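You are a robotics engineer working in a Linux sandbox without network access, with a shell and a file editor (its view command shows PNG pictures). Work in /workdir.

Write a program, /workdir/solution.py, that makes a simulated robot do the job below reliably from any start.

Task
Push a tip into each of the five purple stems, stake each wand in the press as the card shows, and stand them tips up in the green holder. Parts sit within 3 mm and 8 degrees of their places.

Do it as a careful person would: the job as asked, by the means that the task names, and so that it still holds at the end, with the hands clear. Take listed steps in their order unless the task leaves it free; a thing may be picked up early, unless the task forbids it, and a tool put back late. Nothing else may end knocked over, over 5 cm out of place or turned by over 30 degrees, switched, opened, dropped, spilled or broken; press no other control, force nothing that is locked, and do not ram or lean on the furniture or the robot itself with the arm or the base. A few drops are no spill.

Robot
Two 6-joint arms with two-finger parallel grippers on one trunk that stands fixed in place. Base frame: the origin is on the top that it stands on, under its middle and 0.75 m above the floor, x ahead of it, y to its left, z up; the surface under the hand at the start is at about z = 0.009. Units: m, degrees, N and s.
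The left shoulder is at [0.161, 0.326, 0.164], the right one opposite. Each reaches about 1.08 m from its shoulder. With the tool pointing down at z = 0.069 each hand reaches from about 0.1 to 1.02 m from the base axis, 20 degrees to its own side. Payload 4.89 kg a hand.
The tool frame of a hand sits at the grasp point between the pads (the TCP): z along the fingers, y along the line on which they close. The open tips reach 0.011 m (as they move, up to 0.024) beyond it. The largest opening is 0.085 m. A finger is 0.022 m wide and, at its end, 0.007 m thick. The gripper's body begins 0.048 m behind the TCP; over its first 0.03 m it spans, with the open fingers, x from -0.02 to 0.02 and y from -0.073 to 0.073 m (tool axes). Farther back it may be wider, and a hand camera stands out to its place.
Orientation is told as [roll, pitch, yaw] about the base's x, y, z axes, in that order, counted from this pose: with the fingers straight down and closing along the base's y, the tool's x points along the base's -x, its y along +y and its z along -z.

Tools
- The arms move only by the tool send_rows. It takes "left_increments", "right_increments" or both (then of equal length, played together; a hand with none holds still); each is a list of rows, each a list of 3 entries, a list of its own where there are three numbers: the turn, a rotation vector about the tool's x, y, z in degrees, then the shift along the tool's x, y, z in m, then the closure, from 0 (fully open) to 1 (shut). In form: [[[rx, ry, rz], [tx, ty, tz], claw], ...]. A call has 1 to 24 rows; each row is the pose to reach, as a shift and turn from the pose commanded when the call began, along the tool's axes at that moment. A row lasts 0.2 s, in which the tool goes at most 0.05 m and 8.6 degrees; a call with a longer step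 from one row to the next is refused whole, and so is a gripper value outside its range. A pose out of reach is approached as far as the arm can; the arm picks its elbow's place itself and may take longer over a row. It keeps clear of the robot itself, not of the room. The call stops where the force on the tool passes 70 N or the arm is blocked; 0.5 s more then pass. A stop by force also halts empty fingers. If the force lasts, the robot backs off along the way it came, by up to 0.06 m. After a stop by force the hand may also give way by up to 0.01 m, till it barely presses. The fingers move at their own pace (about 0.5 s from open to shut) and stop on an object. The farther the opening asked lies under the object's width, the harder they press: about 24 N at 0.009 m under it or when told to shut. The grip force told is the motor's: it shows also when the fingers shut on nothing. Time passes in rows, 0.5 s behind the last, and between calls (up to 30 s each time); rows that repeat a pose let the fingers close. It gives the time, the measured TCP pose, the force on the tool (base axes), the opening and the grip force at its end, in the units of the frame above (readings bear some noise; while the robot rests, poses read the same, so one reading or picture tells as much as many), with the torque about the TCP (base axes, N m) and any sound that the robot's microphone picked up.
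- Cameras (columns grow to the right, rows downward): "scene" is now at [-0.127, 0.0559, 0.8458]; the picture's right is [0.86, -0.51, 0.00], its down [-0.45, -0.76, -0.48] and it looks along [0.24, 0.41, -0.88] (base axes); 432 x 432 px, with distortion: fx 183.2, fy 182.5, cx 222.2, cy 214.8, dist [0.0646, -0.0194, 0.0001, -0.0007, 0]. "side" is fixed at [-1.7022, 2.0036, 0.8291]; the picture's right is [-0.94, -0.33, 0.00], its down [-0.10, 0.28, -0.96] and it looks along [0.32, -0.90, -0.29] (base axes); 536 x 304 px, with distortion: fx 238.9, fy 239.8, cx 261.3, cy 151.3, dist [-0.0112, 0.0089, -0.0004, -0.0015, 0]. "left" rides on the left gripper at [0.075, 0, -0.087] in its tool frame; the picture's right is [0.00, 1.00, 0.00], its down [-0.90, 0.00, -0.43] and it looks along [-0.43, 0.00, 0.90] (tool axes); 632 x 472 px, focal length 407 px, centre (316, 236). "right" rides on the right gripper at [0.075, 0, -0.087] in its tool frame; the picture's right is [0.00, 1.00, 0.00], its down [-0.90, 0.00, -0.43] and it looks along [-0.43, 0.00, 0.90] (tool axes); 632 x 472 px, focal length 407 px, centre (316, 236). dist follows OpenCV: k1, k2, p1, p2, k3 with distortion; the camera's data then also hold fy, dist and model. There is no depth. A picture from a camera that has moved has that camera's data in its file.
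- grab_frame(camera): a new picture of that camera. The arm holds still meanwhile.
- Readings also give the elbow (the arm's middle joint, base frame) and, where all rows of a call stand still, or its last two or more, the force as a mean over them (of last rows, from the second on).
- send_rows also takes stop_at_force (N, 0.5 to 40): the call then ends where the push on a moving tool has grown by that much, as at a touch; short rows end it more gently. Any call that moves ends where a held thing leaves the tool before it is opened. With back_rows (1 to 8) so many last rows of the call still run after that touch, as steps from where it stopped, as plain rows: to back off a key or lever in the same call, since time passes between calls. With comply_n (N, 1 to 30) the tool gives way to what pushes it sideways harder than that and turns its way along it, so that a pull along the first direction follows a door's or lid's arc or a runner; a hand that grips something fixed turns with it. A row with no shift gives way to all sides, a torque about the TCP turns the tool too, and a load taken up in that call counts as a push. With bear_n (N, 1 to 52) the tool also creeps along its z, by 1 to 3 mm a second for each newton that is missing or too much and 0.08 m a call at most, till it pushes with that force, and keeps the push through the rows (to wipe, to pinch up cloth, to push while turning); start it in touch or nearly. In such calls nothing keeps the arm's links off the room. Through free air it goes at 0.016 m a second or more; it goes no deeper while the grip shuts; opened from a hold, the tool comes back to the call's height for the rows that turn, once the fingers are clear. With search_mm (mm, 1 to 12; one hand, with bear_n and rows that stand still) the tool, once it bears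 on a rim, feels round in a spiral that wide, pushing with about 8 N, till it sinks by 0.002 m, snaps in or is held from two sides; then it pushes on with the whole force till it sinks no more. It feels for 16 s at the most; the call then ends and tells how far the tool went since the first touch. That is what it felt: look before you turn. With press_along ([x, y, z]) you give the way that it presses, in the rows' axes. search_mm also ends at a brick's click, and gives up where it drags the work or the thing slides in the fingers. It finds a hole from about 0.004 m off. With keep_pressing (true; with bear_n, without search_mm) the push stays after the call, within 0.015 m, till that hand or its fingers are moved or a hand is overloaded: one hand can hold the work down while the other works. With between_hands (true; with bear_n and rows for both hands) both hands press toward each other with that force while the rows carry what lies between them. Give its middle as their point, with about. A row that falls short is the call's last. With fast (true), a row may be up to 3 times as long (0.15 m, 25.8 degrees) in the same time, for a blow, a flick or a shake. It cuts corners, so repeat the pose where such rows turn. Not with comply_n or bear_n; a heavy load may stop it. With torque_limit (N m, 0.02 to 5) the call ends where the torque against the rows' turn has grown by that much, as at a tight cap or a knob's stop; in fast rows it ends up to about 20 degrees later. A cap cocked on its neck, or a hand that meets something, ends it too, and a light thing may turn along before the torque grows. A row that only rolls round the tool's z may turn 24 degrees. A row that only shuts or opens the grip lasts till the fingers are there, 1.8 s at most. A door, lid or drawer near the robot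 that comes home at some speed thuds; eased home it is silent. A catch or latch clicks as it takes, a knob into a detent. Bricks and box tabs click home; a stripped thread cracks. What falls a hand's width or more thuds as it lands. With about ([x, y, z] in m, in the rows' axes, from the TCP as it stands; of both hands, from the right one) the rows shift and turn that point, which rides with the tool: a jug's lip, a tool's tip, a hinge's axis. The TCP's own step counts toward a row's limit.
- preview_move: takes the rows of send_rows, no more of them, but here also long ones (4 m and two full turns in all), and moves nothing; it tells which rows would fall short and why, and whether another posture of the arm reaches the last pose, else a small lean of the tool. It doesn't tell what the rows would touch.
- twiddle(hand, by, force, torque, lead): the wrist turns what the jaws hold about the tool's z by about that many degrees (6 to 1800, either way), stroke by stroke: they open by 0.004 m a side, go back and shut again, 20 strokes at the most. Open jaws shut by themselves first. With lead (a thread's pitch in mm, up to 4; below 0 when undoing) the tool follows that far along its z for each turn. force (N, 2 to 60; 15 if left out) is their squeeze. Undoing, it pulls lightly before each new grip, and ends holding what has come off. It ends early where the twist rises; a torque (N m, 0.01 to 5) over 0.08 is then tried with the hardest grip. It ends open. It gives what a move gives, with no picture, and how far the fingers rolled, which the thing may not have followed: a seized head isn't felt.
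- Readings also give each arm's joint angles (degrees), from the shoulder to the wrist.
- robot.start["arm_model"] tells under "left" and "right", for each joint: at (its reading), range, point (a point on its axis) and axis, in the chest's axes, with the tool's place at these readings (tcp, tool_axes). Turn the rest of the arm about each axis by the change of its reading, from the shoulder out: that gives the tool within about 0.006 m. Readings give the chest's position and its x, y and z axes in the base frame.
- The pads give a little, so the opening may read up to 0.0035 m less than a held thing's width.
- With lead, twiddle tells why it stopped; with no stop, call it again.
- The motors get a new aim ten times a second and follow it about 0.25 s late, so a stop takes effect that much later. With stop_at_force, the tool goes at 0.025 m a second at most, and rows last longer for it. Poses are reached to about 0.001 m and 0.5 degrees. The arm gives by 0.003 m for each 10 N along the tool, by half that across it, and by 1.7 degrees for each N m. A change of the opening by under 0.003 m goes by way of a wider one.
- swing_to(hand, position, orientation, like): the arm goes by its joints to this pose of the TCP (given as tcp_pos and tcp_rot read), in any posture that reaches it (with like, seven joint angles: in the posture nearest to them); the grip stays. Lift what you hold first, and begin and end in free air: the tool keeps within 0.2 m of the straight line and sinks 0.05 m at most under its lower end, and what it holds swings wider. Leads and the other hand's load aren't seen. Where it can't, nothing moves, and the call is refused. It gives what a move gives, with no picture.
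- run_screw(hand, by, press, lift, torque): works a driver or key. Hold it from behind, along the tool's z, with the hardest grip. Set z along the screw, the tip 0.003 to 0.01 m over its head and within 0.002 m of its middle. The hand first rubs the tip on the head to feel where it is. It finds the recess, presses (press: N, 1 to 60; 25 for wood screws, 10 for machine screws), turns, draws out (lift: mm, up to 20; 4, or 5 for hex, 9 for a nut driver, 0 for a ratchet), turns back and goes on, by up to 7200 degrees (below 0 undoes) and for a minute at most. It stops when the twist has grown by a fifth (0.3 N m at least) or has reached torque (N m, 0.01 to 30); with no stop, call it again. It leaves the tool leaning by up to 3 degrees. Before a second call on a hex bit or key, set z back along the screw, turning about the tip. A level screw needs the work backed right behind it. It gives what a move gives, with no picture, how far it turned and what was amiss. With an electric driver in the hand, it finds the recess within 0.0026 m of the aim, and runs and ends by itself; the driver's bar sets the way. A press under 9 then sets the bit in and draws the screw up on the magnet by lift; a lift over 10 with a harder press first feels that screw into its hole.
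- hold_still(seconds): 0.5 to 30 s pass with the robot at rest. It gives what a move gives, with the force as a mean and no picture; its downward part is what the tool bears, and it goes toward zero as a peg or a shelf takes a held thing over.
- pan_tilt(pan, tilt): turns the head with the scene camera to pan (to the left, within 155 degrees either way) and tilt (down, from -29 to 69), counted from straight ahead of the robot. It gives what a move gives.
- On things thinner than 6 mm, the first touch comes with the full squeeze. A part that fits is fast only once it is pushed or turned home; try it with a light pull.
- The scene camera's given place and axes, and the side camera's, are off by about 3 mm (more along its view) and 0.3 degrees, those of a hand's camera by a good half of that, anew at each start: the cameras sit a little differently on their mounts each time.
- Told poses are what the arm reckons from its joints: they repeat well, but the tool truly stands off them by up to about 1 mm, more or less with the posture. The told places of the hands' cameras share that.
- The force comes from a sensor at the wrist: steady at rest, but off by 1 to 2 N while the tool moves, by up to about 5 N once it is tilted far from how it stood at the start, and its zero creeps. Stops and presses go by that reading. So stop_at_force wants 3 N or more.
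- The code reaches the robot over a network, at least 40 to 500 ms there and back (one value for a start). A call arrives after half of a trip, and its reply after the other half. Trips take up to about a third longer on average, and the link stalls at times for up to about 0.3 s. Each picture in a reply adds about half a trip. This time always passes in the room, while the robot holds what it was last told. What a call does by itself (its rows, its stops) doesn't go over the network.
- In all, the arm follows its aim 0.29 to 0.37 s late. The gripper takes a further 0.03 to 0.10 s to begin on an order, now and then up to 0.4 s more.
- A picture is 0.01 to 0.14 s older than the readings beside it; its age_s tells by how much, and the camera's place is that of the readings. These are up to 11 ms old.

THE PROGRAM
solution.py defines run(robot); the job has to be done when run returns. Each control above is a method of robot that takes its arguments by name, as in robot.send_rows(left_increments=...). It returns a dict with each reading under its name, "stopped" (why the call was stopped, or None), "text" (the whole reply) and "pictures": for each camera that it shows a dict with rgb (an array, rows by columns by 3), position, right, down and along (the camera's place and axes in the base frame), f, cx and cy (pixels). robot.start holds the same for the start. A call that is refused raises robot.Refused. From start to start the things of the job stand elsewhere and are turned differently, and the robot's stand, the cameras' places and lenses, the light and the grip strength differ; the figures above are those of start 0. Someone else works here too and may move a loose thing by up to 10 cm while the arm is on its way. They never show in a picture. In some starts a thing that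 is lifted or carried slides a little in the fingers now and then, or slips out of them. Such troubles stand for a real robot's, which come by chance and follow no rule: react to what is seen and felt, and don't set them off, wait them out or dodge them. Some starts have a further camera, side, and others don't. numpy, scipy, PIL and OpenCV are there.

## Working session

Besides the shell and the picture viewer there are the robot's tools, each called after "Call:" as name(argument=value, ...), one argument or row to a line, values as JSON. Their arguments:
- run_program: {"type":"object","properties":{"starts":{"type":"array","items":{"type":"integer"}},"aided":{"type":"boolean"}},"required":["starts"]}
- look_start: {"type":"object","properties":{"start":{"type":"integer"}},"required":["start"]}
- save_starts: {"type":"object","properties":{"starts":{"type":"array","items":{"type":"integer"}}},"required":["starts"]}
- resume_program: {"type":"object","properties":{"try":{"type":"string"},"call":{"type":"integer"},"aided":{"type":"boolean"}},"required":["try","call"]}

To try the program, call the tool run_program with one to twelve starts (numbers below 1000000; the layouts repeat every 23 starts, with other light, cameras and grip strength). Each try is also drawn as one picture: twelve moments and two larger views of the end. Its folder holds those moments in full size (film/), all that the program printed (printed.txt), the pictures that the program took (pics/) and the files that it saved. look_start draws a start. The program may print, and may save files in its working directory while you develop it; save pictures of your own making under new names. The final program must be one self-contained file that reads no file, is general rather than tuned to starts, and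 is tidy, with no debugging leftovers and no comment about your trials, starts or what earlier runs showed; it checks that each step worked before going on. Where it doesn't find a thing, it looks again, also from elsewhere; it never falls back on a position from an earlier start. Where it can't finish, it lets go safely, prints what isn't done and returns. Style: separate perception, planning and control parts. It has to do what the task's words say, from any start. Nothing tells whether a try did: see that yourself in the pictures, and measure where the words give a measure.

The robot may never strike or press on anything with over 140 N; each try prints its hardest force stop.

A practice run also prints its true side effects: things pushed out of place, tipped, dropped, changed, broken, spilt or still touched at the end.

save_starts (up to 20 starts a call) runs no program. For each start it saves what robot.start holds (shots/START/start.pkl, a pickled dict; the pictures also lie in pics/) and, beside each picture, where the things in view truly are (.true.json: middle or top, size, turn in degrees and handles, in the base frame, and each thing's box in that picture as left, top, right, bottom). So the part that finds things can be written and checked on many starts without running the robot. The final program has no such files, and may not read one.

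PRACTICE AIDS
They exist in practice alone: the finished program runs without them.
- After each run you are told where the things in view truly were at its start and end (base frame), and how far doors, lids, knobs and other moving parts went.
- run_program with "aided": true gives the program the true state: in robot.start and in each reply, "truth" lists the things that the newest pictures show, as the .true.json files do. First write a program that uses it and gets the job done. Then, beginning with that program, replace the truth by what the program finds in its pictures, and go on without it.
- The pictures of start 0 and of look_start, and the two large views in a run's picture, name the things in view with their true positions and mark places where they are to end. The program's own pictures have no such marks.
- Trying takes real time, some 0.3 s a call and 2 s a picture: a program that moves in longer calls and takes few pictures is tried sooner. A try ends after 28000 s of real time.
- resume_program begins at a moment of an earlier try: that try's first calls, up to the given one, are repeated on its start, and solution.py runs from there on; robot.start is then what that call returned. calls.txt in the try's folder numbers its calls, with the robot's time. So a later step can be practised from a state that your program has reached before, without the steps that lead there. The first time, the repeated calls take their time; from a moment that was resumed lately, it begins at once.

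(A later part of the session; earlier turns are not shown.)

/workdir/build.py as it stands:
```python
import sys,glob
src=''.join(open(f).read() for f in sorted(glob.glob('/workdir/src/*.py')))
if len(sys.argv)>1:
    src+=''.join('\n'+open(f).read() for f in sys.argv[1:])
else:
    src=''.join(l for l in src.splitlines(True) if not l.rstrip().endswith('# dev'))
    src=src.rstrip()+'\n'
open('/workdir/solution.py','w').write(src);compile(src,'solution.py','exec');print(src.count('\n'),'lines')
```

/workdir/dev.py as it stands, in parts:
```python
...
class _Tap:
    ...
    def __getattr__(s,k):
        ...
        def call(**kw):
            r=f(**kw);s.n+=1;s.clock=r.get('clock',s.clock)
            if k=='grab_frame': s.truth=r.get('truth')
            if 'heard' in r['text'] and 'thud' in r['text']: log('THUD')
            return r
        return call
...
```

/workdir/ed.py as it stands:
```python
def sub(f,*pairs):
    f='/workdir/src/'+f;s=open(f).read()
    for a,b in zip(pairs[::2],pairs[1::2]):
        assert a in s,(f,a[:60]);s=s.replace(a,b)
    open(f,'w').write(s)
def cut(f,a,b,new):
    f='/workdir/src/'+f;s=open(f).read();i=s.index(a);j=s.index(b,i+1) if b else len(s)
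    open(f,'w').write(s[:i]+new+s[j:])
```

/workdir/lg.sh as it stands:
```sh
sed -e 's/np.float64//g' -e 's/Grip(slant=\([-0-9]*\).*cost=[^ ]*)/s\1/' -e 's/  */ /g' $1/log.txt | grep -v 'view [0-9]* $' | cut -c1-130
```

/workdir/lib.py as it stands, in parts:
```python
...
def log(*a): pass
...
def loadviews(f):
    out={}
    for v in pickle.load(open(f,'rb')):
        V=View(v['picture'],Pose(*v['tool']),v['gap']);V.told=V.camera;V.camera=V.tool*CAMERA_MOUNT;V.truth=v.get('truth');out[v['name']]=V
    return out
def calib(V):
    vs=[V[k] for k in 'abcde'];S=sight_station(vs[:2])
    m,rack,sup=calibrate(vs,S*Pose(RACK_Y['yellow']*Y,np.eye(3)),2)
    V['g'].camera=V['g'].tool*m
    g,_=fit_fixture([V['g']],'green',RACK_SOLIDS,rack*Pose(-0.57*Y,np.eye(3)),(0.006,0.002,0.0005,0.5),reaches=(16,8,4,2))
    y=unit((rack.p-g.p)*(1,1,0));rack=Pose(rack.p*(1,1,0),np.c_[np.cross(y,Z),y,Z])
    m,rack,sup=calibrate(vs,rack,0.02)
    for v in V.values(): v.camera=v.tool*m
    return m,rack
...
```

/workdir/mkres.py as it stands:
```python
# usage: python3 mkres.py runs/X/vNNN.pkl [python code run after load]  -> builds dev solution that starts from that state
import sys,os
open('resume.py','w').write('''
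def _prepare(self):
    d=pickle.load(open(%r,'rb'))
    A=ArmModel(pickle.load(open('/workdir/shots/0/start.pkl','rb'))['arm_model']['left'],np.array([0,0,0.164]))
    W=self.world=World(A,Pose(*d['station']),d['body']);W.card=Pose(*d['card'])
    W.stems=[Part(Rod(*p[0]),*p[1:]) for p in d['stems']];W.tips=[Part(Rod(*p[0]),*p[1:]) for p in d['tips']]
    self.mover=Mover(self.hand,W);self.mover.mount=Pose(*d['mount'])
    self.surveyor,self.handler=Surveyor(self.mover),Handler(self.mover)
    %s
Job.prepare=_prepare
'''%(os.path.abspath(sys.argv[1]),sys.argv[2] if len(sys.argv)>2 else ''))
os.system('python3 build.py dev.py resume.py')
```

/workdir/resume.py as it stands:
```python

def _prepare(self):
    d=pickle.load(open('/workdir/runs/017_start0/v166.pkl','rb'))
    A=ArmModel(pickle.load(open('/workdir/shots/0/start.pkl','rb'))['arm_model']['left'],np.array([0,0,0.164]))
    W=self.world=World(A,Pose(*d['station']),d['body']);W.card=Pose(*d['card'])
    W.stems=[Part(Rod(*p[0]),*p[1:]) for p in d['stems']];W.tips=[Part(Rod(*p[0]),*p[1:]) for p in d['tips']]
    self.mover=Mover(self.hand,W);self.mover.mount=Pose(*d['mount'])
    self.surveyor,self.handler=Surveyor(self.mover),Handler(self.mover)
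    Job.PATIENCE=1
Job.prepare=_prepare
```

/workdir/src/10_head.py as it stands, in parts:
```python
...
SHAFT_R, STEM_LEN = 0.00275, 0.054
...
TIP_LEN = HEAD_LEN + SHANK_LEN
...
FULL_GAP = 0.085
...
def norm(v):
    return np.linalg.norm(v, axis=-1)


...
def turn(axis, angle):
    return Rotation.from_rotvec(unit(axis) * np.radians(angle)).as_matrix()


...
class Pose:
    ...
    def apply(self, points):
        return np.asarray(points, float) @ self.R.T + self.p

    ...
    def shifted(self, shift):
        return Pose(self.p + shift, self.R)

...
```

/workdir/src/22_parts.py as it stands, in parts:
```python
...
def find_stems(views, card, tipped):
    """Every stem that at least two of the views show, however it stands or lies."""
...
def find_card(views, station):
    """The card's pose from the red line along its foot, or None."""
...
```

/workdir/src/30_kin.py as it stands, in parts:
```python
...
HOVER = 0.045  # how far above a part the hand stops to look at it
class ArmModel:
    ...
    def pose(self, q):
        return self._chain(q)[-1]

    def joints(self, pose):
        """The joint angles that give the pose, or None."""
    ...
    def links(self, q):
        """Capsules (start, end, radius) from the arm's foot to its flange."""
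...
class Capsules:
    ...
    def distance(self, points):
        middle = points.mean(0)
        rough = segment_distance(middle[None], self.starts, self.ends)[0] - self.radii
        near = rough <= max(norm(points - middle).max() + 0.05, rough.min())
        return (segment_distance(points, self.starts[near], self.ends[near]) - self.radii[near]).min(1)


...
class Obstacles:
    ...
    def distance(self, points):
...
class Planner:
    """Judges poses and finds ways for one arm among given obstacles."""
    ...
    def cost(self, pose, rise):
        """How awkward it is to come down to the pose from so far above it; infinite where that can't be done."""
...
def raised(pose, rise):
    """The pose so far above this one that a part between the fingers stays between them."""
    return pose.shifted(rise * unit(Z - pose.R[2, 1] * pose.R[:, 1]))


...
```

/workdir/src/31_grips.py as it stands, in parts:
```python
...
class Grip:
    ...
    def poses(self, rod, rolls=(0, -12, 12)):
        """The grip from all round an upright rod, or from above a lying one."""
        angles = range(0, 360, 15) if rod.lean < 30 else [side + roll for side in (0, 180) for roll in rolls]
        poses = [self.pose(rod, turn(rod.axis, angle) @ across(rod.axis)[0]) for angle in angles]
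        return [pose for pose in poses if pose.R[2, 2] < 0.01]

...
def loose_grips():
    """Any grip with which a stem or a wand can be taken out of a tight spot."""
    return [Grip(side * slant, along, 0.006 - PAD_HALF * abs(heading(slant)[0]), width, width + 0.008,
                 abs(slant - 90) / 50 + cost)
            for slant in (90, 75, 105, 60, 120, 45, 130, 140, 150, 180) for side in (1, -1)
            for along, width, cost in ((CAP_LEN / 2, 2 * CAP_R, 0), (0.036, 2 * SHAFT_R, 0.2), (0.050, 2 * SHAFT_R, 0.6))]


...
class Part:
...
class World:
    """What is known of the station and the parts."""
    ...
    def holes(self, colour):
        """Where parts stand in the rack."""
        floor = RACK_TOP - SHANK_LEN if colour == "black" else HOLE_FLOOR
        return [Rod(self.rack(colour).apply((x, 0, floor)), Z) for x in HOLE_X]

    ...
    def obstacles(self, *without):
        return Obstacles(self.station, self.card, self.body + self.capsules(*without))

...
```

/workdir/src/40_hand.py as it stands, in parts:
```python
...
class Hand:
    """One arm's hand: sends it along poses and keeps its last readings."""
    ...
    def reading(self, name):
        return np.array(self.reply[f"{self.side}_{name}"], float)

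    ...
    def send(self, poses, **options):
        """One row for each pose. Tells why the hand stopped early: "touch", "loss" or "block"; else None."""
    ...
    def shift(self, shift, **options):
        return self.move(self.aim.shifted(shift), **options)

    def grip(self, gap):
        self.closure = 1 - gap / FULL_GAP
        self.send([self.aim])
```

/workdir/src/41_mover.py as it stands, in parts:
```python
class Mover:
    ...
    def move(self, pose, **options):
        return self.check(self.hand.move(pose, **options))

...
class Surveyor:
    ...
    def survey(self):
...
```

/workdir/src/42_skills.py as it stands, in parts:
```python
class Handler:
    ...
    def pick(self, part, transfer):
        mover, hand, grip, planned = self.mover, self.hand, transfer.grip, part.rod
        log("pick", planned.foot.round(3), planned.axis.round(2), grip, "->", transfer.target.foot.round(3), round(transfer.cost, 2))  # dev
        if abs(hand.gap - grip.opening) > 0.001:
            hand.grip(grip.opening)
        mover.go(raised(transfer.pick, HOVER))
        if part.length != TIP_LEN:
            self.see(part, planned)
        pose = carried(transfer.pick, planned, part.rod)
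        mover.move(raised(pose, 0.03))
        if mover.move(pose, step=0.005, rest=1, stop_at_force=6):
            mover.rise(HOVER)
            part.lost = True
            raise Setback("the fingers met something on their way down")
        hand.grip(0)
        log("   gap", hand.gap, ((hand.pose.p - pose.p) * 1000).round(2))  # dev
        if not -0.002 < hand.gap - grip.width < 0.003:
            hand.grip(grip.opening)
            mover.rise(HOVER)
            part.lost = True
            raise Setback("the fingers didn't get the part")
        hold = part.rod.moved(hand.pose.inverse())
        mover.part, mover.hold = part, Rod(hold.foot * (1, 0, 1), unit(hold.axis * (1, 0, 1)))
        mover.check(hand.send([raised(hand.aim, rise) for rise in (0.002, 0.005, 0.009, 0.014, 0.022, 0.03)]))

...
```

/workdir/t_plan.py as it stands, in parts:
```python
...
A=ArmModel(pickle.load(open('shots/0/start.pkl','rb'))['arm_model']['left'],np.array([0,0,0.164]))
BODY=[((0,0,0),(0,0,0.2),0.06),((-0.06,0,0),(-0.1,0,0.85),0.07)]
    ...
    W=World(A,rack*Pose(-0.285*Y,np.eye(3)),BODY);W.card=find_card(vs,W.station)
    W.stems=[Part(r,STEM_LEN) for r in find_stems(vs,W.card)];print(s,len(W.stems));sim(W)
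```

View /workdir/v/a.png

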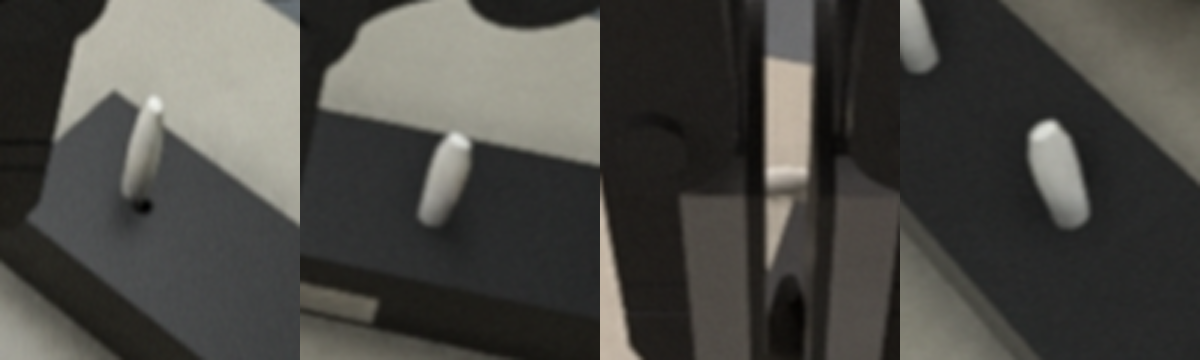

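```bash
cd /workdir && python3 - <<'E'
s=open('dev.py').read()
s=s.replace("""            if k=='grab_frame': s.truth=r.get('truth')
""","""            if k=='grab_frame': s.truth=r.get('truth')
            elif 'left_tcp_pos' in r: print(s.n,s.clock,len(kw.get('left_increments',[])),(np.array(r['left_tcp_pos'])*1000).round(1),r['left_tcp_rot'],r['left_force'],r['left_finger_gap'],r['left_grasp_force'],(r['stopped'] or '')[:70],*[l for l in r['text'].splitlines() if l.startswith('heard')],file=_TR,flush=True)
""").replace("_N=[0];","_TR=open('trace.txt','w');_N=[0];")
open('dev.py','w').write(s)
E
grep -n -B3 'pick \[0.226 0.775' runs/020_start1/log.txt | head; ls runs/020_start1 | grep ^v | tr '\n' ' '
```

```text
74- 150.7    down False [ 0.02 -0.16 -0.01] [-0.1 -0.2  0.3]
75- 153.8   view 88 
76- 153.8    refit [ 0.47 -0.07 -0.  ] [1. 1. 1.] 44
77: 153.8 pick [0.226 0.775 0.014] [ 0. -0.  1.] Grip(slant=0, along=0.015, beyond=np.float64(0.0), width=0.0054, opening=0.018, cost=0.0) -> [0.227 0.705 0.059] 0.06
v007.pkl v010.pkl v012.pkl v014.pkl v017.pkl v019.pkl v022.pkl v028.pkl v033.pkl v035.pkl v041.pkl v047.pkl v049.pkl v055.pkl v060.pkl v062.pkl v068.pkl v074.pkl v076.pkl v082.pkl v088.pkl v102.pkl v105.pkl v116.pkl v118.pkl v135.pkl v140.pkl v147.pkl v154.pkl v160.pkl v164.pkl v168.pkl v175.pkl v181.pkl v184.pkl v191.pkl v197.pkl v201.pkl v205.pkl v212.pkl v217.pkl v220.pkl v227.pkl v233.pkl v237.pkl v241.pkl v248.pkl v253.pkl v257.pkl v259.pkl 
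```

```bash
cd /workdir && python3 mkres.py runs/020_start1/v088.pkl "self.attempt(min(W.stems,key=lambda p:p.rod.foot[0]),self.fit_tip); raise Setback('end')"
```

```text
1780 lines
```

Call:
resume_program(
  try="020_start1",
  call=88,
  aided=true,
)

```text
start 1: the program ran to its end; ended at 181 s after 15 calls; force stops 0; side effects: none; picture: runs/021_start1/film.png
truly, at the start (base frame, m): purple stem middle [0.162, 0.813, 0.027], turned 62.0 degrees; purple stem middle [0.263, 0.745, 0.027], turned 106.0 degrees; purple stem middle [0.416, 0.625, 0.027], turned 45.0 degrees; doe foot tip middle [0.226, 0.775, 0.028], turned 90.0 degrees; doe foot tip middle [0.268, 0.775, 0.028], turned 90.0 degrees; doe foot tip middle [0.31, 0.775, 0.028], turned 90.0 degrees; batch press air lever middle [0.486, 0.22, 0.044], turned to 0.0 degrees (shut 90.0, open 0.0)
truly, at the end (base frame, m): purple stem middle [0.352, 0.706, 0.038], turned 176.0 degrees; purple stem middle [0.226, 0.705, 0.038], turned 45.0 degrees; purple stem middle [0.31, 0.705, 0.038], turned 92.0 degrees; purple stem middle [0.268, 0.705, 0.038], turned 76.0 degrees; doe foot tip middle [0.227, 0.705, 0.073], turned 76.0 degrees; doe foot tip middle [0.268, 0.775, 0.028], turned 90.0 degrees; doe foot tip middle [0.31, 0.775, 0.028], turned 90.0 degrees; staking card middle [0.592, 0.638, 0.12], turned -93.0 degrees; sample set leaflet middle [0.249, 0.608, -0.207], turned -90.0 degrees
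truly, parts that move: batch press air lever turns from 90 (shut) to 0 (open) degrees: 0 at the start, 0 to 0 on the way, 0 at the end; second light switch rocker turns from -7 (shut) to 7 (open) degrees: 7 at the start, 7 to 7 on the way, 7 at the end; light switch rocker turns from -7 (shut) to 7 (open) degrees: 7 at the start, 7 to 7 on the way, 7 at the end
Stopping: end.
Not done: of five stems, 4 lack a tip, 5 aren't staked and 5 don't stand in the green holder.
```

```bash
cd /workdir && d=$(ls -d runs/* | tail -1); cat $d/trace.txt | head -12; ./lg.sh $d; sed -n 89,96p runs/020_start1/calls.txt
```

```text
1 155.8 1 [394.4 704.6 118.4] [-0.2, -0.1, 105.2] [0.0, 0.2, -0.3] 0.0182 0.2 
2 158.9 12 [226.6 775.8  98.6] [0.2, -0.2, 134.9] [0.0, 0.2, -0.1] 0.0182 0.0 
3 159.9 2 [226.7 775.7  83.9] [0.2, -0.1, 134.9] [-0.2, 0.2, 0.5] 0.0182 0.0 
4 162.0 7 [226.5 775.8  54. ] [0.2, -0.2, 134.9] [0.1, -0.1, 0.4] 0.0182 0.1 
5 163.1 1 [226.4 775.7  53.9] [0.3, -0.2, 134.9] [-0.8, -0.7, 0.6] 0.0053 22.8 
6 164.9 6 [226.4 775.7  83.2] [0.2, -0.2, 134.9] [-0.1, -0.1, 0.1] 0.0053 23.6 
7 167.5 9 [227.  705.4 120.6] [0.2, -0.2, 134.9] [0.2, 0.0, 0.1] 0.0053 23.5 
9 169.5 6 [226.3 706.2 106.6] [0.2, -0.2, 134.9] [0.3, 0.3, 0.1] 0.0053 23.9 
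10 171.3 6 [226.6 705.2 107. ] [0.2, -0.2, 134.9] [-0.1, -0.1, -0.1] 0.0053 23.5 
12 173.7 8 [226.6 705.2 102. ] [0.2, -0.2, 134.9] [-0.1, -0.2, 1.8] 0.0053 23.2 
13 176.8 12 [227.  705.8  97.5] [0.1, -0.3, 134.9] [-0.3, -0.4, 10.1] 0.0053 23.8  heard: snap
14 178.7 1 [226.7 705.7  98.1] [0.2, -0.2, 134.9] [0.3, -0.6, 0.1] 0.0182 0.0 
 0.0 pick [0.226 0.775 0.014] [ 0. -0. 1.] s0 -> [0.227 0.705 0.059] 0.06
 163.1 gap 0.0053 [0.09 0.64 0.32]
 167.5 view 8 TRUE held off [-0.2 -0.1 0.1] tilt 1/0
 167.5 refit [-0.06 0.07 0. ] [1. 1. 1.] 43
 169.5 line [ 0.09 -1.08 0.3 ]
 171.3 line [-0.21 -0.08 -0.1 ]
 171.3 view 11 TRUE held off [ 0.2 0.1 -0.3] tilt 1/0
 173.7 push False [0.21 0.08 3.1 ] [-0.1 -0.2 1.8] 
 176.8 home False [ 0.62 0.78 -1.4 ] [-0.3 -0.4 10.1] heard: snap
 180.7 PRINT Stopping: end.
 180.7 PRINT Not done: of five stems, 4 lack a tip, 5 aren't staked and 5 don't stand in the green holder.
89 155.4 s send_rows
90 158.5 s send_rows
91 159.5 s send_rows
92 161.6 s send_rows
93 162.6 s send_rows
94 164.6 s send_rows
95 166.2 s send_rows
96 168.4 s send_rows
```

```bash
cd /workdir && cat > x.py <<'E'
def _run(robot):
    h=Hand(robot,'left');h.closure=1-0.018/0.085
    def st(tag):
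        r=robot.grab_frame(camera='left');cv2.imwrite(tag+'.png',r['pictures']['left']['rgb'][::-1,::-1,::-1][40:300,216:416])
        print(tag,(h.pose.p*1000).round(1),h.reading('tcp_rot'),h.force,h.gap,h.reading('grasp_force'),[(t['centre'],t['tilt']) for t in r['truth'] if t['name'][:3]=='doe' and norm(t['centre']-h.pose.p)<0.04])
    st('a');h.grip(0);st('b');h.send([h.aim]*3);st('c')
    h.send([raised(h.aim,0.002)]);st('d')
    h.send([raised(h.aim,0.003)]);st('e')
E
python3 build.py dev.py x.py
```

```text
1778 lines
```

Call:
resume_program(
  try="020_start1",
  call=92,
  aided=true,
)

```text
start 1: the program ran to its end; ended at 166 s after 9 calls; force stops 0; side effects: batch wand/cap is still touched; picture: runs/022_start1/film.png
truly, at the start (base frame, m): purple stem middle [0.162, 0.813, 0.027], turned 62.0 degrees; purple stem middle [0.263, 0.745, 0.027], turned 106.0 degrees; purple stem middle [0.416, 0.625, 0.027], turned 45.0 degrees; doe foot tip middle [0.226, 0.775, 0.028], turned 90.0 degrees; doe foot tip middle [0.268, 0.775, 0.028], turned 90.0 degrees; doe foot tip middle [0.31, 0.775, 0.028], turned 90.0 degrees; batch press air lever middle [0.486, 0.22, 0.044], turned to 0.0 degrees (shut 90.0, open 0.0)
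truly, at the end (base frame, m): purple stem middle [0.226, 0.705, 0.038], turned 46.0 degrees; purple stem middle [0.268, 0.705, 0.038], turned 76.0 degrees; doe foot tip middle [0.226, 0.775, 0.033], turned 74.0 degrees; doe foot tip middle [0.268, 0.775, 0.028], turned 90.0 degrees; doe foot tip middle [0.31, 0.775, 0.028], turned 90.0 degrees; sample set leaflet middle [0.249, 0.608, -0.207], turned -90.0 degrees; staking card middle [0.592, 0.638, 0.12], turned -93.0 degrees
truly, parts that move: batch press air lever turns from 90 (shut) to 0 (open) degrees: 0 at the start, 0 to 0 on the way, 0 at the end; light switch rocker turns from -7 (shut) to 7 (open) degrees: 7 at the start, 7 to 7 on the way, 7 at the end; second light switch rocker turns from -7 (shut) to 7 (open) degrees: 7 at the start, 7 to 7 on the way, 7 at the end
a [226.6 775.4  53.8] [  0.    0.2 134.9] [0.1 0.2 0.3] 0.0182 0.1 [([0.226, 0.775, 0.028], 0)]
b [226.4 775.2  53.8] [  0.1   0.1 134.9] [-1.2 -1.1  0.5] 0.0053 24.3 [([0.226, 0.775, 0.028], 0)]
c [226.4 775.2  53.8] [  0.1   0.1 134.9] [-1.4 -1.2  0.6] 0.0053 23.4 [([0.226, 0.775, 0.028], 0)]
d [226.7 775.1  55.7] [  0.    0.2 134.9] [-0.3 -0.6  0.6] 0.0053 23.9 [([0.226, 0.775, 0.03], 0)]
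e [226.4 775.   58.7] [  0.    0.2 134.9] [-0.1  0.1 -0.3] 0.0053 23.0 [([0.226, 0.775, 0.033], 0)]
```

```bash
cd /workdir && sed -i 's/h.closure=1-0.018\/0.085/h.closure=1.0/; s/^    st(.a.).*/    st("a");h.send([h.aim]*2);st("b");h.grip(0.018);st("c");h.grip(0);st("d")/; s/st(.d.)$/st("d")/; /0.002)\]);st/d' x.py && echo "    h.send([raised(h.aim,0.006)]);st('f')" >> x.py && tail -4 x.py && python3 build.py dev.py x.py
```

```text
        print(tag,(h.pose.p*1000).round(1),h.reading('tcp_rot'),h.force,h.gap,h.reading('grasp_force'),[(t['centre'],t['tilt']) for t in r['truth'] if t['name'][:3]=='doe' and norm(t['centre']-h.pose.p)<0.04])
    st("a");h.send([h.aim]*2);st("b");h.grip(0.018);st("c");h.grip(0);st("d")
    h.send([raised(h.aim,0.003)]);st('e')
    h.send([raised(h.aim,0.006)]);st('f')
1778 lines
```

Call:
resume_program(
  try="020_start1",
  call=93,
  aided=true,
)

```text
start 1: the program ran to its end; ended at 168 s after 11 calls; force stops 0; side effects: batch wand/cap is still touched; picture: runs/023_start1/film.png
truly, at the start (base frame, m): purple stem middle [0.162, 0.813, 0.027], turned 62.0 degrees; purple stem middle [0.263, 0.745, 0.027], turned 106.0 degrees; purple stem middle [0.416, 0.625, 0.027], turned 45.0 degrees; doe foot tip middle [0.226, 0.775, 0.028], turned 90.0 degrees; doe foot tip middle [0.268, 0.775, 0.028], turned 90.0 degrees; doe foot tip middle [0.31, 0.775, 0.028], turned 90.0 degrees; batch press air lever middle [0.486, 0.22, 0.044], turned to 0.0 degrees (shut 90.0, open 0.0)
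truly, at the end (base frame, m): purple stem middle [0.226, 0.705, 0.038], turned 46.0 degrees; purple stem middle [0.268, 0.705, 0.038], turned 76.0 degrees; doe foot tip middle [0.223, 0.777, 0.028], turned 78.0 degrees; doe foot tip middle [0.268, 0.775, 0.028], turned 90.0 degrees; doe foot tip middle [0.31, 0.775, 0.028], turned 90.0 degrees; sample set leaflet middle [0.249, 0.608, -0.207], turned -90.0 degrees; staking card middle [0.592, 0.638, 0.12], turned -93.0 degrees
truly, parts that move: batch press air lever turns from 90 (shut) to 0 (open) degrees: 0 at the start, 0 to 0 on the way, 0 at the end; light switch rocker turns from -7 (shut) to 7 (open) degrees: 7 at the start, 7 to 7 on the way, 7 at the end; second light switch rocker turns from -7 (shut) to 7 (open) degrees: 7 at the start, 7 to 7 on the way, 7 at the end
a [226.  773.5  53.7] [  0.2   0.3 135.1] [-2.5 -6.5  1.8] 0.0053 22.6 [([0.222, 0.777, 0.028], 9)]
b [226.  773.5  53.7] [  0.2   0.3 135. ] [-2.7 -6.4  2. ] 0.0053 24.3 [([0.222, 0.777, 0.028], 9)]
c [226.  773.4  53.8] [  0.1   0.2 135.1] [ 0.1 -0.1  0.5] 0.0182 0.0 [([0.222, 0.777, 0.028], 9)]
d [226.  773.1  53.8] [ -0.1   0.2 135.1] [-0.1 -1.6  0.3] 0.0053 23.7 [([0.222, 0.777, 0.028], 7)]
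e [226.2 773.4  53.8] [  0.3   0.4 135.2] [-2.3 -4.5 -6.3] 0.0053 23.7 [([0.223, 0.777, 0.028], 7)]
f [226.2 773.4  55.8] [  0.3   0.6 135.2] [ -2.5  -3.6 -16.7] 0.0053 23.8 [([0.223, 0.777, 0.028], 6)]
```

```bash
cd /workdir && d=$(ls -d runs/* | tail -1); python3 -c "
import cv2,numpy as np
cv2.imwrite('v/a.png',np.hstack([cv2.imread('$d/%s.png'%k) for k in 'abcdef']))"
```

```text
(no output)
```

View /workdir/v/a.png

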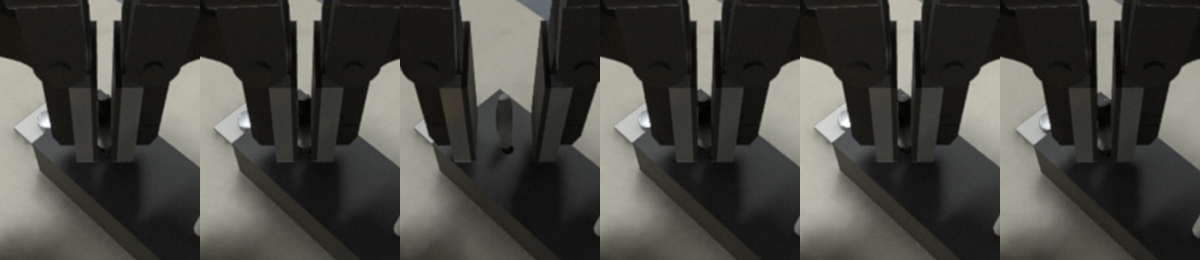

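```bash
cd /workdir && cat > x.py <<'E'
MODES=eval(open('/workdir/modes.txt').read())
def _run(robot):
    h=Hand(robot,'left');h.closure=1-0.018/0.085;rng=np.random.default_rng(MODES['seed']);R0=h.aim.R;z0=0.0536+MODES.get('dz',0)
    def rows(gaps):
        h.reply=robot.send_rows(left_increments=[[[0,0,0],[0,0,0],1-g/0.085] for g in gaps]);h.closure=1-gaps[-1]/0.085
    def truth(k):
        r=robot.grab_frame(camera='left');return [(t['centre'],t['tilt']) for t in r['truth'] if t['name'][:3]=='doe' and norm(t['centre']-h.pose.p)<0.04]
    k=0;stats={m:[0,0,[]] for m in MODES['m']}
    for n in range(MODES['n']):
        name=list(MODES['m'])[n%len(MODES['m'])]
        goal=Pose(np.array([0.2263+0.042*k,0.7751,z0])+np.r_[rng.uniform(-1,1,2)*MODES['off'],0],turn(Z,rng.uniform(-25,25))@R0)
        h.move(goal,rest=1);p0=h.pose.p;f0=h.force
        for g in MODES['m'][name]: rows(g)
        d=norm(h.pose.p-p0)*1000;F=norm(h.force-f0);gap=h.gap;stats[name][0]+=1;stats[name][2].append(F)
        h.grip(0.018)
        if d>1.2 or F>5 or gap<0.004 or n%20==19:
            t=truth(k);bad=not t or norm(np.array(t[0][0])-(0.226+0.042*k,0.775,0.028))>0.0018
            if bad:
                print(n,name,'POP' if bad else 'ok',round(d,1),round(F,1),gap,t);stats[name][1]+=1;k+=1
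                if k==5: break
                h.shift(0.03*Z);h.shift(0.042*X);h.shift(-0.03*Z)
    print({m:(s[0],s[1],np.percentile(s[2],[50,90,100]).round(1).tolist()) for m,s in stats.items()})
E
echo "dict(seed=1,n=100,off=0.0008,m={'shut':[[0]],'two':[[0.0085,0.004,0]]})" > modes.txt; python3 build.py dev.py x.py
```

```text
1792 lines
```

Call:
resume_program(
  try="020_start1",
  call=92,
  aided=true,
)

```text
start 1: the program ran to its end; ended at 629 s after 314 calls; force stops 0; side effects: none; picture: runs/024_start1/film.png
truly, at the start (base frame, m): purple stem middle [0.162, 0.813, 0.027], turned 62.0 degrees; purple stem middle [0.263, 0.745, 0.027], turned 106.0 degrees; purple stem middle [0.416, 0.625, 0.027], turned 45.0 degrees; doe foot tip middle [0.226, 0.775, 0.028], turned 90.0 degrees; doe foot tip middle [0.268, 0.775, 0.028], turned 90.0 degrees; doe foot tip middle [0.31, 0.775, 0.028], turned 90.0 degrees; batch press air lever middle [0.486, 0.22, 0.044], turned to 0.0 degrees (shut 90.0, open 0.0)
truly, at the end (base frame, m): purple stem middle [0.352, 0.706, 0.038], turned 176.0 degrees; purple stem middle [0.226, 0.705, 0.038], turned 46.0 degrees; purple stem middle [0.31, 0.705, 0.038], turned 92.0 degrees; purple stem middle [0.268, 0.705, 0.038], turned 76.0 degrees; doe foot tip middle [0.267, 0.778, 0.028], turned 74.0 degrees; doe foot tip middle [0.31, 0.775, 0.028], turned 102.0 degrees; doe foot tip middle [0.352, 0.775, 0.028], turned 90.0 degrees; doe foot tip middle [0.394, 0.775, 0.028], turned 90.0 degrees; staking card middle [0.592, 0.638, 0.12], turned -93.0 degrees; sample set leaflet middle [0.249, 0.608, -0.207], turned -90.0 degrees
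truly, parts that move: batch press air lever turns from 90 (shut) to 0 (open) degrees: 0 at the start, 0 to 0 on the way, 0 at the end; light switch rocker turns from -7 (shut) to 7 (open) degrees: 7 at the start, 7 to 7 on the way, 7 at the end; second light switch rocker turns from -7 (shut) to 7 (open) degrees: 7 at the start, 7 to 7 on the way, 7 at the end
20 shut POP 1.8 6.3 0.0053 [([0.225, 0.777, 0.028], 0)]
24 shut POP 1.6 3.8 0.0053 [([0.267, 0.778, 0.028], 0)]
{'shut': (50, 2, [0.7, 2.6, 6.3]), 'two': (50, 0, [0.7, 2.6, 3.0])}
```

```bash
cd /workdir; d=$(ls -d runs/* | tail -1); head -8 $d/trace.txt
```

```text
1 163.4 6 [226.1 776.   53.8] [-0.1, 0.1, 117.4] [-0.2, 0.2, 0.6] 0.0182 0.0 
2 164.5 1 [226.  776.   53.7] [0.0, 0.1, 117.4] [-0.4, -0.4, 0.8] 0.0056 23.9 
3 165.5 1 [226.  776.   53.7] [0.0, 0.1, 117.4] [-0.1, -0.4, 0.9] 0.0182 0.1 
4 167.2 5 [227.4 774.6  53.8] [0.0, 0.1, 131.3] [0.5, 0.0, 0.2] 0.0182 0.0 
5 168.8 3 [227.2 774.5  53.7] [0.0, 0.1, 131.2] [-0.7, -0.5, 0.3] 0.0056 23.3 
6 169.9 1 [227.2 774.6  53.7] [0.0, 0.1, 131.2] [0.1, 0.0, 0.2] 0.0182 0.0 
7 171.1 3 [227.2 774.6  53.7] [0.0, 0.1, 137.5] [0.0, 0.3, 0.0] 0.0182 0.0 
8 172.2 1 [226.9 774.5  53.7] [0.1, 0.1, 137.5] [-1.3, -0.7, 0.6] 0.0056 23.9 
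```

```bash
cd /workdir && cat > x.py <<'E'
MODES=eval(open('/workdir/modes.txt').read())
def _run(robot):
    h=Hand(robot,'left');h.closure=1-0.018/0.085;rng=np.random.default_rng(MODES['seed']);R0=h.aim.R;z0=0.0536
    def rows(gaps,**o):
        h.reply=robot.send_rows(left_increments=[[[0,0,0],[0,0,0],1-g/0.085] for g in gaps],**o);h.closure=1-gaps[-1]/0.085
    def truth(k):
        r=robot.grab_frame(camera='left');return [(t['centre'],t['tilt']) for t in r['truth'] if t['name'][:3]=='doe' and norm(t['centre']-h.pose.p)<0.045]
    for k,(name,gaps,dz) in enumerate(MODES['m']):
        out=[]
        for n,off in enumerate(np.arange(0.5,2.7,0.2)):
            R=turn(Z,rng.uniform(-45,45)*0.5)@R0;c=np.array([0.2260+0.042*k,0.7749,z0+dz])
            h.move(Pose(c+R[:,1]*off*0.001*(-1)**n,R),rest=1);p0=h.pose.p;f0=h.force
            cyc=[0.014]+gaps;rows((cyc*min(6,25//len(cyc)))[1:])
            d=norm(h.pose.p-p0)*1000;F=(h.force-f0)@R[:,1];gf=float(h.reading('grasp_force'));gap=h.gap
            out.append('%.1f:%.1fN'%((p0-c)@R[:,1]*1000,F))
            h.grip(0.018)
            t=truth(k);bad=not t or norm(np.array(t[0][0])-(0.226+0.042*k,0.775,0.028))>0.0018
            if bad: out.append('POP %s'%t);break
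        print(name,gf,gap,*out)
        if k<4: h.send([h.aim.shifted(s) for s in (0.03*Z,0.03*Z,0.03*Z+0.042*X,0.03*Z+0.042*X)])
E
echo "dict(seed=1,m=[('shut',[0],0),('two',[0.0085,0.004,0],0),('light',[0.0085,0.0045],0),('ramp',[0.010,0.008,0.007,0.006,0.005,0.003,0],0),('high',[0],0.005)])" > modes.txt; python3 build.py dev.py x.py
```

```text
1790 lines
```

Call:
resume_program(
  try="020_start1",
  call=92,
  aided=true,
)

```text
start 1: the program ran to its end; ended at 862 s after 160 calls; force stops 0; side effects: batch wand/cap is still touched; picture: runs/025_start1/film.png
truly, at the start (base frame, m): purple stem middle [0.162, 0.813, 0.027], turned 62.0 degrees; purple stem middle [0.263, 0.745, 0.027], turned 106.0 degrees; purple stem middle [0.416, 0.625, 0.027], turned 45.0 degrees; doe foot tip middle [0.226, 0.775, 0.028], turned 90.0 degrees; doe foot tip middle [0.268, 0.775, 0.028], turned 90.0 degrees; doe foot tip middle [0.31, 0.775, 0.028], turned 90.0 degrees; batch press air lever middle [0.486, 0.22, 0.044], turned to 0.0 degrees (shut 90.0, open 0.0)
truly, at the end (base frame, m): purple stem middle [0.352, 0.706, 0.038], turned 176.0 degrees; purple stem middle [0.394, 0.705, 0.038], turned -21.0 degrees; purple stem middle [0.31, 0.705, 0.038], turned 92.0 degrees; purple stem middle [0.268, 0.705, 0.038], turned 76.0 degrees; doe foot tip middle [0.396, 0.776, 0.029], turned 73.0 degrees; staking card middle [0.592, 0.638, 0.12], turned -93.0 degrees; sample set leaflet middle [0.249, 0.608, -0.207], turned -90.0 degrees
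truly, parts that move: batch press air lever turns from 90 (shut) to 0 (open) degrees: 0 at the start, 0 to 0 on the way, 0 at the end; light switch rocker turns from -7 (shut) to 7 (open) degrees: 7 at the start, 7 to 7 on the way, 7 at the end; second light switch rocker turns from -7 (shut) to 7 (open) degrees: 7 at the start, 7 to 7 on the way, 7 at the end
shut 23.6 0.0053 0.3:-1.0N -0.9:0.8N 1.2:-0.4N -1.0:0.0N 1.6:4.5N POP [([0.223, 0.774, 0.029], 2)]
two 4.8 0.0056 0.8:-0.3N -0.8:-0.0N 1.1:-1.6N -1.4:1.2N 1.2:-3.2N -2.2:2.5N 1.7:-2.0N -1.8:3.2N 2.1:-2.0N -2.4:2.3N 2.0:-2.5N
light 3.2 0.0059 -0.0:-0.5N -0.5:0.1N 0.6:-1.7N -0.8:0.7N 1.2:-2.1N -1.7:2.8N 2.3:-1.4N -1.7:2.5N 2.3:-2.0N -1.9:4.5N 2.3:-2.0N
ramp 23.0 0.0053 0.6:-0.5N -1.0:0.5N 0.6:-1.2N -1.3:0.7N 1.2:-1.4N -1.9:2.7N 1.3:-2.8N -2.2:2.8N 1.7:-2.5N -3.1:3.6N 2.4:-4.3N
high 20.9 0.0 0.3:2.4N POP [([0.396, 0.776, 0.029], 8)]
```

```bash
cd /workdir && python3 - <<'E'
from ed import *
sub('40_hand.py','''    def grip(self, gap):
        self.closure = 1 - gap / FULL_GAP
        self.send([self.aim])
''','''    def grip(self, *gaps):
        """Sets the opening to each of the gaps in turn."""
        rows = [[[0, 0, 0], [0, 0, 0], 1 - gap / FULL_GAP] for gap in gaps]
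        self.reply, self.closure = self.robot.send_rows(**{self.side + "_increments": rows}), rows[-1][-1]

    def grasp(self, width):
        """Meets a part of this width slowly, so that it doesn't jump, and then squeezes it."""
        self.grip(width + 0.0031, width - 0.0012, 0, 0)
''')
sub('42_skills.py','''        hand.grip(0)
        log("   gap", hand.gap, ((hand.pose.p - pose.p) * 1000).round(2))''','''        hand.grasp(grip.width)
        log("   gap", hand.gap, ((hand.pose.p - pose.p) * 1000).round(2), hand.reading("grasp_force"))''')
E
sed -i "s/fit_fixture(\[V\['g'\]\],'green',RACK_SOLIDS,rack\*Pose(-0.57\*Y,np.eye(3)),(0.006,0.002,0.0005,0.5),reaches=(16,8,4,2))/fit_fixture([V['g']],'green',rack*Pose(-0.57*Y,np.eye(3)),(0.006,0.001,0.0002,0.3),(20,10,4,2))/" lib.py; sed -i 's/find_stems(vs,W.card)/find_stems(vs,W.card,False)/' t_plan.py
cat > a.py <<'E'
from t_plan import *
V=loadviews('runs/012_start2/survey.pkl')
m,rack=calib(V);vs=[V[k] for k in 'abcde']
W=World(A,rack*Pose(-0.285*Y,np.eye(3)),BODY);W.card=find_card(vs,W.station)
W.stems=[Part(r,STEM_LEN) for r in find_stems(vs,W.card,False)];W.tips=[Part(h,TIP_LEN) for h in W.holes('black')]
pickle.dump(((W.station.p,W.station.R),(W.card.p,W.card.R),[(p.rod.foot,p.rod.axis) for p in W.stems]),open('w2.pkl','wb'))
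for p in W.stems: print(p.rod)
p=min(W.stems,key=lambda p:norm(p.rod.foot-A.base));ob=W.obstacles(*W.stems);res=[]
for g in loose_grips():
    P=Planner(A,ob,g.opening)
    for k,pose in enumerate(g.poses(p.rod,(0,-12,12,-25,25,-40,40))):
        q=A.joints(pose)
        if q is None: continue
        b=pose.apply(P.body[:,:3]);r=P.body[:,3];L=A.links(q);f=pose.apply(P.fingers)
        v=[ob.distance(f).min(),(ob.distance(b)-r).min(),(Capsules(L[:3]).distance(b)-r).min()-0.024,Capsules(L[:2]).distance(f).min()-0.024]
        res.append((min(v),g.slant,g.along,k,np.round(np.array(v)*1000,1),round(P.cost(pose,HOVER),1)))
for r in sorted(res,key=lambda r:-r[0])[:8]: print(r[1:])
cv2.imwrite('v/a.png',V['d'].rgb[::-1,::-1,::-1])
E
python3 a.py
```

```text
Rod(foot=array([0.2887, 0.2968, 0.0086]), axis=array([0.949 , 0.3152, 0.0075]))
Rod(foot=array([0.3299, 0.2847, 0.0003]), axis=array([-0.0044,  0.002 ,  1.    ]))
Rod(foot=array([0.2668, 0.4539, 0.0006]), axis=array([-0.0051, -0.0059,  1.    ]))
Rod(foot=array([0.3585, 0.4653, 0.009 ]), axis=array([0.0306, 0.9995, 0.0067]))
Rod(foot=array([0.1799, 0.3445, 0.009 ]), axis=array([-0.9545, -0.2982,  0.0031]))
(140, 0.0105, 0, array([ 3.2,  5.3,  5.4, 17.2]), np.float64(1.0))
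(-105, 0.05, 3, array([-2.2, -0.3,  1.7,  0.8]), inf)
(150, 0.036, 2, array([ 0.3, -4.2, -3.2,  5.4]), inf)
(-130, 0.0105, 2, array([-0.8,  1.6, -4.2, 15.3]), inf)
(60, 0.05, 5, array([-4.3,  9.5,  1.6,  0.8]), inf)
(-60, 0.05, 5, array([-4.3,  9.5,  1.6,  0.8]), inf)
(75, 0.05, 5, array([-4.3, 12.7,  6.2,  0.5]), inf)
(-75, 0.05, 5, array([-4.3, 12.7,  6.2,  0.5]), inf)
```

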